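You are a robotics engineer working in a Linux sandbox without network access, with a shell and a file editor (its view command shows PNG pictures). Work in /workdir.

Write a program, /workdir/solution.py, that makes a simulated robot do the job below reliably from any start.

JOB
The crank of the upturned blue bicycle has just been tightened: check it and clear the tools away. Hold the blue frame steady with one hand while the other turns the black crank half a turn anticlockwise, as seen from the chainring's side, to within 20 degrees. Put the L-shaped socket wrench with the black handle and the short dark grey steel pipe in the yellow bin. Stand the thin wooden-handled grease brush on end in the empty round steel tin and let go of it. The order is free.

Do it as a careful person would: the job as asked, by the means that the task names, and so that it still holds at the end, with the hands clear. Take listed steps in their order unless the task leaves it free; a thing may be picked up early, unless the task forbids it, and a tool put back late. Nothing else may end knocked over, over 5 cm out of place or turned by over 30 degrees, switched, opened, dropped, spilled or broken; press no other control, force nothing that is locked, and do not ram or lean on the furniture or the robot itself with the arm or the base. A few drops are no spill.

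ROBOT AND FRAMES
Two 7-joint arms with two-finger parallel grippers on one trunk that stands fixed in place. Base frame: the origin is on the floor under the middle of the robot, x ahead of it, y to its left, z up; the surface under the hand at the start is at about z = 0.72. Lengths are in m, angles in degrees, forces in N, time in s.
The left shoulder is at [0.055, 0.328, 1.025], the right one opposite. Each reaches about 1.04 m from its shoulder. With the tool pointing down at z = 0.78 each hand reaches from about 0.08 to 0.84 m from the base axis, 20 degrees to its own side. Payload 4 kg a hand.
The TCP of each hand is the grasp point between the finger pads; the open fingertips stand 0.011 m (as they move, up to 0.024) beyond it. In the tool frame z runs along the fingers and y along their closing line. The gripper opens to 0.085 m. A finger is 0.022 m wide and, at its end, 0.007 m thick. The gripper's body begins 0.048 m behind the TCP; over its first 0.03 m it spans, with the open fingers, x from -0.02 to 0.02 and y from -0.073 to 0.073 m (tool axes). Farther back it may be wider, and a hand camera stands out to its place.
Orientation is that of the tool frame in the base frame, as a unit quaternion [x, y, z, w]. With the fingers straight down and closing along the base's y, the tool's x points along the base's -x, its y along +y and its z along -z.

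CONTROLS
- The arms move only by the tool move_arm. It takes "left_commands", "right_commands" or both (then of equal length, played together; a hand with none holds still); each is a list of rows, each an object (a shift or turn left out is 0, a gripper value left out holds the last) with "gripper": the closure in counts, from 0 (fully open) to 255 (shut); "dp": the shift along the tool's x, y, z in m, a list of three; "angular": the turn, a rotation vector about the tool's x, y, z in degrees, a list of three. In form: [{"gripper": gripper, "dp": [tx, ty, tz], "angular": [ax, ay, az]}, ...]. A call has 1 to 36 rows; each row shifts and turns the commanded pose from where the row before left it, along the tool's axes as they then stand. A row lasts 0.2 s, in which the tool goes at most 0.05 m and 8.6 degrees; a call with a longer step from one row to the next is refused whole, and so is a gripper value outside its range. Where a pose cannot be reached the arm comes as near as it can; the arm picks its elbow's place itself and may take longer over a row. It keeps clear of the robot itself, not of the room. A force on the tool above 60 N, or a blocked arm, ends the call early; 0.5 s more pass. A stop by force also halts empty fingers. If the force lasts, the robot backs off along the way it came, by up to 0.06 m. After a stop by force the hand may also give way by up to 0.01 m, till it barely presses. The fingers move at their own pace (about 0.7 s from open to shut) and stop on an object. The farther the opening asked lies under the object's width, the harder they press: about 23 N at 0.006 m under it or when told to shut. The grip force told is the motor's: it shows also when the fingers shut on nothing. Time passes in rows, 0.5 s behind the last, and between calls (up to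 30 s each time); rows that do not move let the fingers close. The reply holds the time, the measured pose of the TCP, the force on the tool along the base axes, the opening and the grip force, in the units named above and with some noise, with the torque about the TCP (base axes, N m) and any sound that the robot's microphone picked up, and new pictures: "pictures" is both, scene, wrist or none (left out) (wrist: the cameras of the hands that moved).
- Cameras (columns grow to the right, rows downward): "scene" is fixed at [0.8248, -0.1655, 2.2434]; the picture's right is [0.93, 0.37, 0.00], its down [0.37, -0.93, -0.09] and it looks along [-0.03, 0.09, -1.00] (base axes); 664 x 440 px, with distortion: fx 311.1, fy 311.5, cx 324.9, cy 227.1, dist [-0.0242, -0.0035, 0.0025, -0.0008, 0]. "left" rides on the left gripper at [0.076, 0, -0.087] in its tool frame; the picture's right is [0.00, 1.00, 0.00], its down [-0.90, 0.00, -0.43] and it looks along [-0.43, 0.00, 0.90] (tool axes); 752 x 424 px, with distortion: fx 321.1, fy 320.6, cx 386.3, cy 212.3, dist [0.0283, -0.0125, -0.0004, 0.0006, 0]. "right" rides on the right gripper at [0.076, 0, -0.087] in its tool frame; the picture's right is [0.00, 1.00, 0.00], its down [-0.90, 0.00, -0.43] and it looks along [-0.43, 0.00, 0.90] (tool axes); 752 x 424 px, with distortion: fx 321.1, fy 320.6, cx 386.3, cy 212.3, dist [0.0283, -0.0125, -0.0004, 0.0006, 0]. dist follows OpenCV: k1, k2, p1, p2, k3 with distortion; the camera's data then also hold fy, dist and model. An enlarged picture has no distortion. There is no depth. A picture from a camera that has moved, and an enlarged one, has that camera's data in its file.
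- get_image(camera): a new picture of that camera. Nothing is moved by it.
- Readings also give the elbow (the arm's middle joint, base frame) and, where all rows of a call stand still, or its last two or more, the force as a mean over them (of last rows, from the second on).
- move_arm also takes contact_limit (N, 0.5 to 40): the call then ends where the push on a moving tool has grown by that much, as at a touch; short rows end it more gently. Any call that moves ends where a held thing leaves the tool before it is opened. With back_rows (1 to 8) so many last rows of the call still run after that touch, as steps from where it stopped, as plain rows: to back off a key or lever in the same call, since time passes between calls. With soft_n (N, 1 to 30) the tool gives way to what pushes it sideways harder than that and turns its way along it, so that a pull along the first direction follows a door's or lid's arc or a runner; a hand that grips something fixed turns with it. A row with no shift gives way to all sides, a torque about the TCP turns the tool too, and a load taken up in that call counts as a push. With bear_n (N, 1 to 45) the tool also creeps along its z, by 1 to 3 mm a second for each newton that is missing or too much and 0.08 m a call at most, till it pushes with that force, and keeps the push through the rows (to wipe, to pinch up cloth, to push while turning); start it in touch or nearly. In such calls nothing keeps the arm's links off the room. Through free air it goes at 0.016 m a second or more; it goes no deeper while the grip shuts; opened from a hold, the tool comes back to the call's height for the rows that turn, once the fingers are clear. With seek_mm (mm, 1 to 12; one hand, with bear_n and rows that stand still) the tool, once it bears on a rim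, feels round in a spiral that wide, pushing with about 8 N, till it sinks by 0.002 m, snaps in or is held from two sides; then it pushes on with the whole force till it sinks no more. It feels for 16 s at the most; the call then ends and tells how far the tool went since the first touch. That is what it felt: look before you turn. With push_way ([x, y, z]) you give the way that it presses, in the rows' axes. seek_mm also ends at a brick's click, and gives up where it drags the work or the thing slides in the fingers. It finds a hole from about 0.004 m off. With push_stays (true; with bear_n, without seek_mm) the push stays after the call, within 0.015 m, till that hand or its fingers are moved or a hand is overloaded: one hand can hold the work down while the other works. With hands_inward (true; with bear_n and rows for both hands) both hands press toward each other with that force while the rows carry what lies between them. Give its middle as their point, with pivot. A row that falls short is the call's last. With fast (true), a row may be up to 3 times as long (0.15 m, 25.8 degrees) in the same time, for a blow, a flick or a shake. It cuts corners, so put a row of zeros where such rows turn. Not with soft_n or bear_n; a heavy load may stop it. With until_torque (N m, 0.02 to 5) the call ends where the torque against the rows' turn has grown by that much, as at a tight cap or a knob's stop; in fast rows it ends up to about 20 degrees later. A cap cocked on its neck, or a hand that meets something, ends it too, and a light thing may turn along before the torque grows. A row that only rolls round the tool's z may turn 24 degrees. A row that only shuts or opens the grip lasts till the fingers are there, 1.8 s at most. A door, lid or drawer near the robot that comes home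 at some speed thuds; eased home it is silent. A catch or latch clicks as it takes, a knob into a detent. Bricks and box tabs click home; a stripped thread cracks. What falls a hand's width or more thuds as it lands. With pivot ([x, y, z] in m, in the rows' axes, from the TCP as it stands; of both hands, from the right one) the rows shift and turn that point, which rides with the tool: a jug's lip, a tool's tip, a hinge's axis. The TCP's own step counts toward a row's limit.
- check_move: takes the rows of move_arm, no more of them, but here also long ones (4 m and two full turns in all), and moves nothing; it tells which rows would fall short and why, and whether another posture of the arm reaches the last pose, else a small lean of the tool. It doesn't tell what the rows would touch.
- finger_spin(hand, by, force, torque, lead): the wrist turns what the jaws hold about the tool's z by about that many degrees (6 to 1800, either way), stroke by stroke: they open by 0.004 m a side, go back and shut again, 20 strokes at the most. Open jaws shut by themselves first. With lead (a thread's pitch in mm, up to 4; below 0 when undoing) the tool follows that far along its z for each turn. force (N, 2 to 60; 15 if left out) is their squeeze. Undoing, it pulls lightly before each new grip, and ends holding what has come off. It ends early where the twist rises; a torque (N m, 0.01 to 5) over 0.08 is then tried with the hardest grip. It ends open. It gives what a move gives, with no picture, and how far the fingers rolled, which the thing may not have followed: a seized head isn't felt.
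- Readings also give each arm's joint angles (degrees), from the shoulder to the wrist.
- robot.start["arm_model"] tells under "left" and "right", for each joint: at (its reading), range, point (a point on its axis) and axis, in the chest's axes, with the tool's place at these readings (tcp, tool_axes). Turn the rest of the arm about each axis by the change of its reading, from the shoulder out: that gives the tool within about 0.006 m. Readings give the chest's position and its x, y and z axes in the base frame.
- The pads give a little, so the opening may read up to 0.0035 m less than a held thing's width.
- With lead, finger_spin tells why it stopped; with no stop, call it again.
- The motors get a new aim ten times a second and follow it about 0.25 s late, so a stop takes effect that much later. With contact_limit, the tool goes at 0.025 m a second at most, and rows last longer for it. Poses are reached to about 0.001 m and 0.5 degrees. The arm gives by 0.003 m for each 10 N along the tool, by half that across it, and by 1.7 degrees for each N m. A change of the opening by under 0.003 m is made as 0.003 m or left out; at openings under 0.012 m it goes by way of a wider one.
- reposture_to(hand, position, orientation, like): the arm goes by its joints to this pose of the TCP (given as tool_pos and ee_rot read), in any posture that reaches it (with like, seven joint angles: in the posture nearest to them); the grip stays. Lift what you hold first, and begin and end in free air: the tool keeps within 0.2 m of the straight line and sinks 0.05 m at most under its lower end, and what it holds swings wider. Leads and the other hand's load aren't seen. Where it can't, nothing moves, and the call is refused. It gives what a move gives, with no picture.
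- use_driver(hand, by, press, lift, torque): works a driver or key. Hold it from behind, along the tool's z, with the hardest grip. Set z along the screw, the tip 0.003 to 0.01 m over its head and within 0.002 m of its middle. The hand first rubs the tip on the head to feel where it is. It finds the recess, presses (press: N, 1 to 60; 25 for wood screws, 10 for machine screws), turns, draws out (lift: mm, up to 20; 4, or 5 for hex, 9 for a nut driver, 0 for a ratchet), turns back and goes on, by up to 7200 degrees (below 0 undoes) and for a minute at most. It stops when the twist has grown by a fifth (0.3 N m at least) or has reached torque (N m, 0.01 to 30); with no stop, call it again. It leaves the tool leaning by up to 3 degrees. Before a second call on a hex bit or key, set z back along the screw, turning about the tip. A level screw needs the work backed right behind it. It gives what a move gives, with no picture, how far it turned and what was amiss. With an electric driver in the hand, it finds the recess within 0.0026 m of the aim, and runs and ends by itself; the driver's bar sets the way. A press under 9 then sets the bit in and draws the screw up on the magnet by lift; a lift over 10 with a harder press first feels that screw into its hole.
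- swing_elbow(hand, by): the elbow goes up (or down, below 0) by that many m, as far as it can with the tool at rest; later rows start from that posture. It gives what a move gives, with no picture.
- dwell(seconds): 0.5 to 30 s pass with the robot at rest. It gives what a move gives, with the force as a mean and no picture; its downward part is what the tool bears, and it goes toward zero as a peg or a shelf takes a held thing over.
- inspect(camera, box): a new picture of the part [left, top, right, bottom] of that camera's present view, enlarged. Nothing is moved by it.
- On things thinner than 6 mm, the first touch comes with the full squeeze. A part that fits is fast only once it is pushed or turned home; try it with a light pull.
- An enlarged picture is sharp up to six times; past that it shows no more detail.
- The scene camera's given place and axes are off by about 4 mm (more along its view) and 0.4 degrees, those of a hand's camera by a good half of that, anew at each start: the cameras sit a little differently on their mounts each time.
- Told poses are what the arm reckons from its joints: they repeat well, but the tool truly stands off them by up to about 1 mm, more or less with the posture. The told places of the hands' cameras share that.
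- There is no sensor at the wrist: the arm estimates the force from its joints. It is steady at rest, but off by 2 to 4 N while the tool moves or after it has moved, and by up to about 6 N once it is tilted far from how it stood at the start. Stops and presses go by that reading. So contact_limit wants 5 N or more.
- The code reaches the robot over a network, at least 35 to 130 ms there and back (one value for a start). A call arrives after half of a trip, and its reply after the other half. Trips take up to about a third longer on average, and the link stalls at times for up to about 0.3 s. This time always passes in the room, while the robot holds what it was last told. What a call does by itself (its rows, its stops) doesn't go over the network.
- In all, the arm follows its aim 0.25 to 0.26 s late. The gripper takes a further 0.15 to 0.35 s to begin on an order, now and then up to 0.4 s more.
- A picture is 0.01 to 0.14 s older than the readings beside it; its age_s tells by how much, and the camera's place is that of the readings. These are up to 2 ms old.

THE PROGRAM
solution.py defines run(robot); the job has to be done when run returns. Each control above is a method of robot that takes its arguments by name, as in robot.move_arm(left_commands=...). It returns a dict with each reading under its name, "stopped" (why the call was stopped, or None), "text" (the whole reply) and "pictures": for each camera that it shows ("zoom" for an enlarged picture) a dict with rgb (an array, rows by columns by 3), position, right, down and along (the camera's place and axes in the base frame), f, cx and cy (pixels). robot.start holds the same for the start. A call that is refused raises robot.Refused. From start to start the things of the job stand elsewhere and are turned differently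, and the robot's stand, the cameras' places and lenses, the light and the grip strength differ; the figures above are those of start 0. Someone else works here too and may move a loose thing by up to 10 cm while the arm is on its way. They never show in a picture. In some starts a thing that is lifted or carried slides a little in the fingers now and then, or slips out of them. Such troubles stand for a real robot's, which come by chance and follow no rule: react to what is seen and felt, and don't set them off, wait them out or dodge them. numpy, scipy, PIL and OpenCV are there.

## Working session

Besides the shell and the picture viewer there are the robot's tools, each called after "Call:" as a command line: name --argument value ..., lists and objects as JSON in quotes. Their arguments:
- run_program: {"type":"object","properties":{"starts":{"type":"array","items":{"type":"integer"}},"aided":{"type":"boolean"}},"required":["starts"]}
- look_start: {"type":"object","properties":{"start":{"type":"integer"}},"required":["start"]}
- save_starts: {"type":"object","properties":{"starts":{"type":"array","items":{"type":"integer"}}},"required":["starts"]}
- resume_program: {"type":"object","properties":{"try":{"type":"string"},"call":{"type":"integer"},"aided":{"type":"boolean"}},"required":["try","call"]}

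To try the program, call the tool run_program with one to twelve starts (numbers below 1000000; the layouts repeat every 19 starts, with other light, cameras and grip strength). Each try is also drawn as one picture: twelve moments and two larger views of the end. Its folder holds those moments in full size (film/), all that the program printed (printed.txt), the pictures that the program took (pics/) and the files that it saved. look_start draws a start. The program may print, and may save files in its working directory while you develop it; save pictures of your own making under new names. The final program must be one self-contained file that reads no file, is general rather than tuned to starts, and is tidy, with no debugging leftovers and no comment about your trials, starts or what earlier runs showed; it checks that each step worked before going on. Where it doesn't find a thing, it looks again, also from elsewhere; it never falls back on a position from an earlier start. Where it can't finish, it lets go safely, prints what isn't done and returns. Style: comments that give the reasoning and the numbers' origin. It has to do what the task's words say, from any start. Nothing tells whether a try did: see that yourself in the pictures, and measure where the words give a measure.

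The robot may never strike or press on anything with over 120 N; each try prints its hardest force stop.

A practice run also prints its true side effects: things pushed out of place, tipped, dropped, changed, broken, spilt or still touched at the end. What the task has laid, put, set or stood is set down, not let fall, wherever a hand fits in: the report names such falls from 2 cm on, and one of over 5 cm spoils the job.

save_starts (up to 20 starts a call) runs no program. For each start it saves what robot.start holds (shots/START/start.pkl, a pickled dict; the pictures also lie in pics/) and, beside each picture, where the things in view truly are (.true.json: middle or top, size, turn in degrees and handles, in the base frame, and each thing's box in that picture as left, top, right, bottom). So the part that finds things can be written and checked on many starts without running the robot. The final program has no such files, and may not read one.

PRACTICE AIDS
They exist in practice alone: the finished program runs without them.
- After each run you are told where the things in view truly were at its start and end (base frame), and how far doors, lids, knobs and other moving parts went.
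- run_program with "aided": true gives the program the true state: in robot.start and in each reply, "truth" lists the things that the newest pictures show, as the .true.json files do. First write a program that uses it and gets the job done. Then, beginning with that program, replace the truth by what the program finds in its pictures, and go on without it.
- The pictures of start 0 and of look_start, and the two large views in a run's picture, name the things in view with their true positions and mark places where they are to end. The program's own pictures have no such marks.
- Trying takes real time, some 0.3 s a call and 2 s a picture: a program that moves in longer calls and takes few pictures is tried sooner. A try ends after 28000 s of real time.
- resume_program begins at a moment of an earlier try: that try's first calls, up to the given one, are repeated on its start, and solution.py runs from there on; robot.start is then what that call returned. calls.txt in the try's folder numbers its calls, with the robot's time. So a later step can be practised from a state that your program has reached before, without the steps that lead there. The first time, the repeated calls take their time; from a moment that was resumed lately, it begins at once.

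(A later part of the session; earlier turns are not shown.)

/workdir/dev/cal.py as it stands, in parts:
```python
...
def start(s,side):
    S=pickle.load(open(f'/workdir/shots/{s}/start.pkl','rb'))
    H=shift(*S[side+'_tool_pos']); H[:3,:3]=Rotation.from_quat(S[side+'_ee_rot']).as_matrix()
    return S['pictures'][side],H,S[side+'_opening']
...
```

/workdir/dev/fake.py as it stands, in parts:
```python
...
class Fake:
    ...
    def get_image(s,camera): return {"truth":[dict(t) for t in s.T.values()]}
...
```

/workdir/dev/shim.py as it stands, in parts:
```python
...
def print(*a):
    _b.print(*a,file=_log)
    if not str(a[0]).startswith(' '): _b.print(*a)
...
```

View /workdir/runs/042_start1061/film.png

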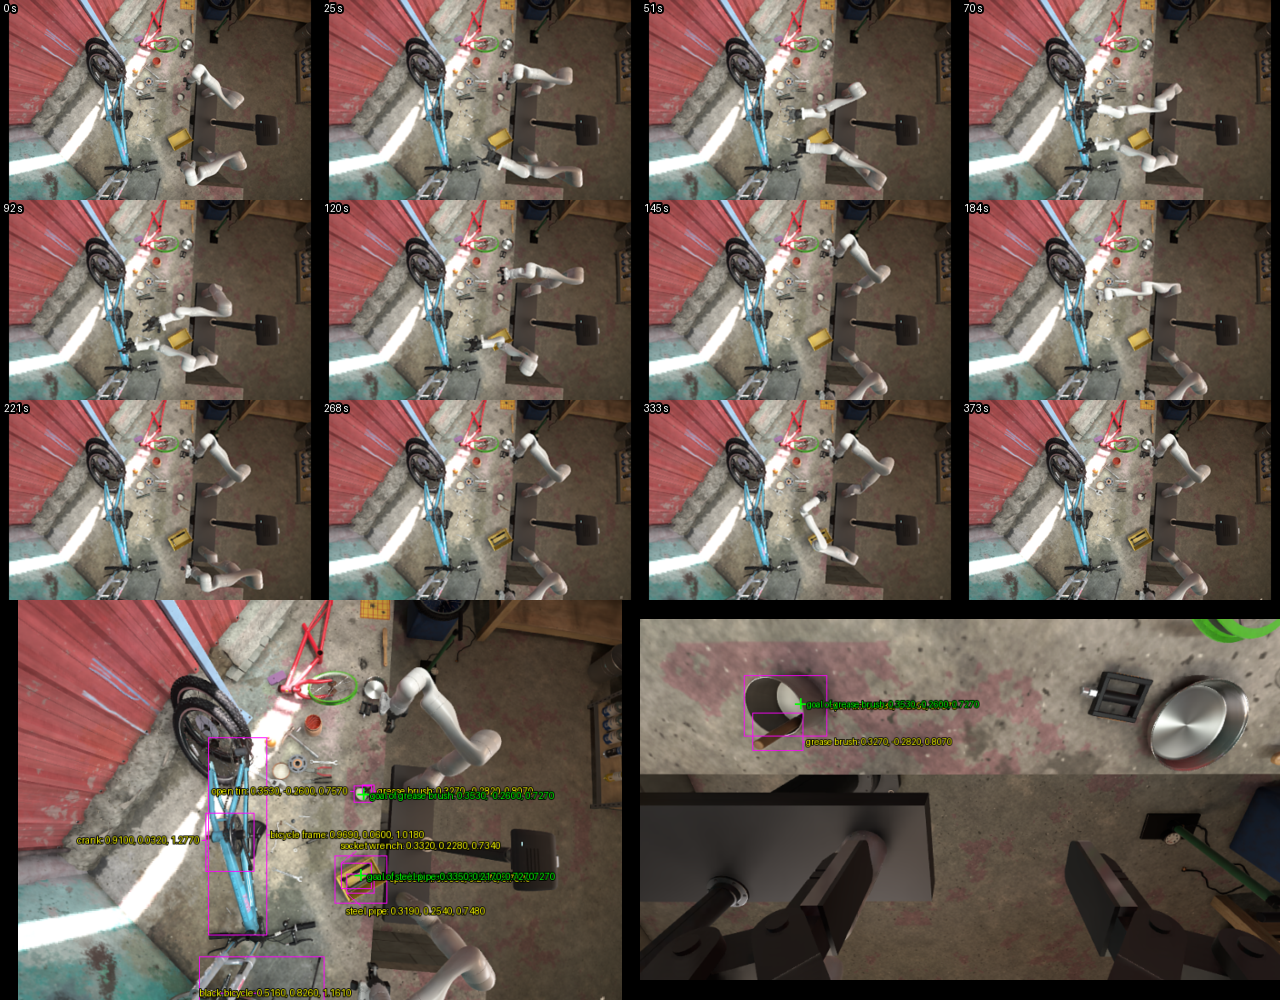

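```bash
cd /workdir && cp solution.py dev/solution_final.py && cat > solution.py <<'E'
def run(robot):
    for key in ("time_s", "right_tool_pos", "right_opening", "right_force", "stopped", "text"):
        print(key, str(robot.start.get(key))[:900])
    robot.get_image(camera="right")
E
```

```text
(no output)
```

Call:
resume_program --try "042_start1061" --call 94

```text
start 1061: the program ran to its end; ended at 258 s after 1 calls; force stops 0; side effects: steel pipe is still touched; picture: runs/043_start1061/film.png
truly, at the start (base frame, m): bicycle frame middle [0.969, 0.06, 1.018], turned -90.0 degrees; crank middle [0.914, 0.011, 1.289], turned to -0.5 degrees (shut 0.0, open 360.0); socket wrench middle [0.753, -0.172, 0.73], turned -168.0 degrees; spares bin middle [0.335, 0.217, 0.782], turned -56.0 degrees; steel pipe middle [0.797, -0.234, 0.732], turned -157.0 degrees; grease brush middle [0.321, -0.144, 0.727], turned -24.0 degrees; open tin middle [0.357, -0.257, 0.757], turned 38.0 degrees
truly, at the end (base frame, m): bicycle frame middle [0.969, 0.06, 1.018], turned -90.0 degrees; crank middle [0.91, 0.033, 1.277], turned to 181.4 degrees (shut 0.0, open 360.0); socket wrench middle [0.332, 0.229, 0.734], turned -146.0 degrees; spares bin middle [0.335, 0.217, 0.782], turned -56.0 degrees; steel pipe middle [0.318, 0.246, 0.751], turned -150.0 degrees; grease brush middle [0.321, -0.144, 0.727], turned -24.0 degrees; open tin middle [0.357, -0.257, 0.757], turned 38.0 degrees; black bicycle middle [0.516, 0.826, 1.161], turned -90.0 degrees; screwdriver middle [0.658, 0.061, 0.728], turned -152.0 degrees; 15 mm spanner middle [0.746, 0.247, 0.724], turned 165.0 degrees; twist shifter middle [0.651, 0.534, 0.74], turned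 to 0.0 degrees (shut 0.0, open 100.0)
truly, parts that move: crank turns from 0 (shut) to 360 (open) degrees: -0.5 at the start, -1 to 181.4 on the way, 181.4 at the end; lower fork legs slides from 0 (shut) to 35 (open) mm: 0.5 at the start, 0.4 to 0.5 on the way, 0.4 at the end; rear derailleur turns from -14 (shut) to 14 (open) degrees: -0.4 at the start, -1 to -0.4 on the way, -1 at the end; chain turns from -100 (shut) to 100 (open) degrees: 13.7 at the start, 13.7 to 13.7 on the way, 13.7 at the end; chain turns from -100 (shut) to 100 (open) degrees: 3.9 at the start, 3.7 to 3.9 on the way, 3.7 at the end; chain turns from -100 (shut) to 100 (open) degrees: 8.6 at the start, 8.6 to 8.8 on the way, 8.8 at the end; chain turns from -100 (shut) to 100 (open) degrees: -4.7 at the start, -4.7 to -4.5 on the way, -4.5 at the end; chain turns from -100 (shut) to 100 (open) degrees: 0.4 at the start, 0.1 to 0.4 on the way, 0.1 at the end
time_s 258.0
right_tool_pos [0.3241, 0.2426, 0.7658]
right_opening 0.025
right_force [1.0, -1.0, -1.7]
stopped stopped in row 4 (right hand): the force on the tool changed by as much as was asked; the commanded pose now lies on the row's line, as far along as the tool got
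text time_s: 258.0
left_tool_pos: [0.3299, 0.5502, 1.1402]
left_ee_rot: [1.0, 0.0, 0.001, 0.0]
left_force: [0.7, 1.4, 0.9]
left_moment: [-0.07, 0.11, -0.16]
left_opening: 0.0851
left_grip_force: 0.1
left_joint angles: [-32.5, 4.4, 7.8, 84.6, -0.7, 91.0, 40.2]
left_elbow: [0.085, 0.352, 1.4439]
right_tool_pos: [0.3241, 0.2426, 0.7658]
right_ee_rot: [0.937, 0.269, 0.021, -0.221]
right_force: [1.0, -1.0, -1.7]
right_moment: [0.12, 0.03, 0.08]
right_opening: 0.025
right_grip_force: 36.7
right_joint angles: [46.9, 52.9, -16.7, 89.1, -13.2, 21.4, -11.3]
right_elbow: [0.293, -0.09, 1.2799]
right joints allow a turn about the tool's z of: [200.0, -250.0]
chest position: [-0.0002, -0.0, 1.0246]
chest axes: [[1.0, 0.0, 0.0], [0.0, 1.0, 0.0], [0.0, 0.0, 1.0]]
stopped in row 4 (right hand): the force on the tool changed by as much as was asked; the commanded pose now lies on the row's line, as far along
```

```bash
cd /workdir && cp dev/solution_final.py solution.py && md5sum solution.py && ls -d runs/04[3-9]* && ls runs/043*/pics
```

```text
ff9c2351bef3ad12ec46d894be98d7eb  solution.py
runs/043_start1061
124_right.json
124_right.png
```

```bash
cd /workdir && cmp solution.py runs/042_start1064/solution.py && echo "same as last run"; ls -d runs/039_* runs/04[0-2]_* | wc -l; cat runs/039_*/printed.txt runs/04[0-2]_*/printed.txt | sort | uniq -c; grep -l "brush left" runs/039_*/printed.txt runs/04[0-2]_*/printed.txt | wc -l
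```

```text
same as last run
41
     41 Each step is seen to be done.
      7 Looking again: the grease brush is no longer where it was.
     10 Looking again: the grease brush left the fingers.
      1 Looking again: the left hand cannot bring the grease brush into the steel tin.
      1 Looking again: the left hand did not get to its place (out of reach).
      1 Looking again: the right hand cannot bring the steel pipe into the yellow bin.
      1 Looking again: the steel pipe left the fingers.
7
```

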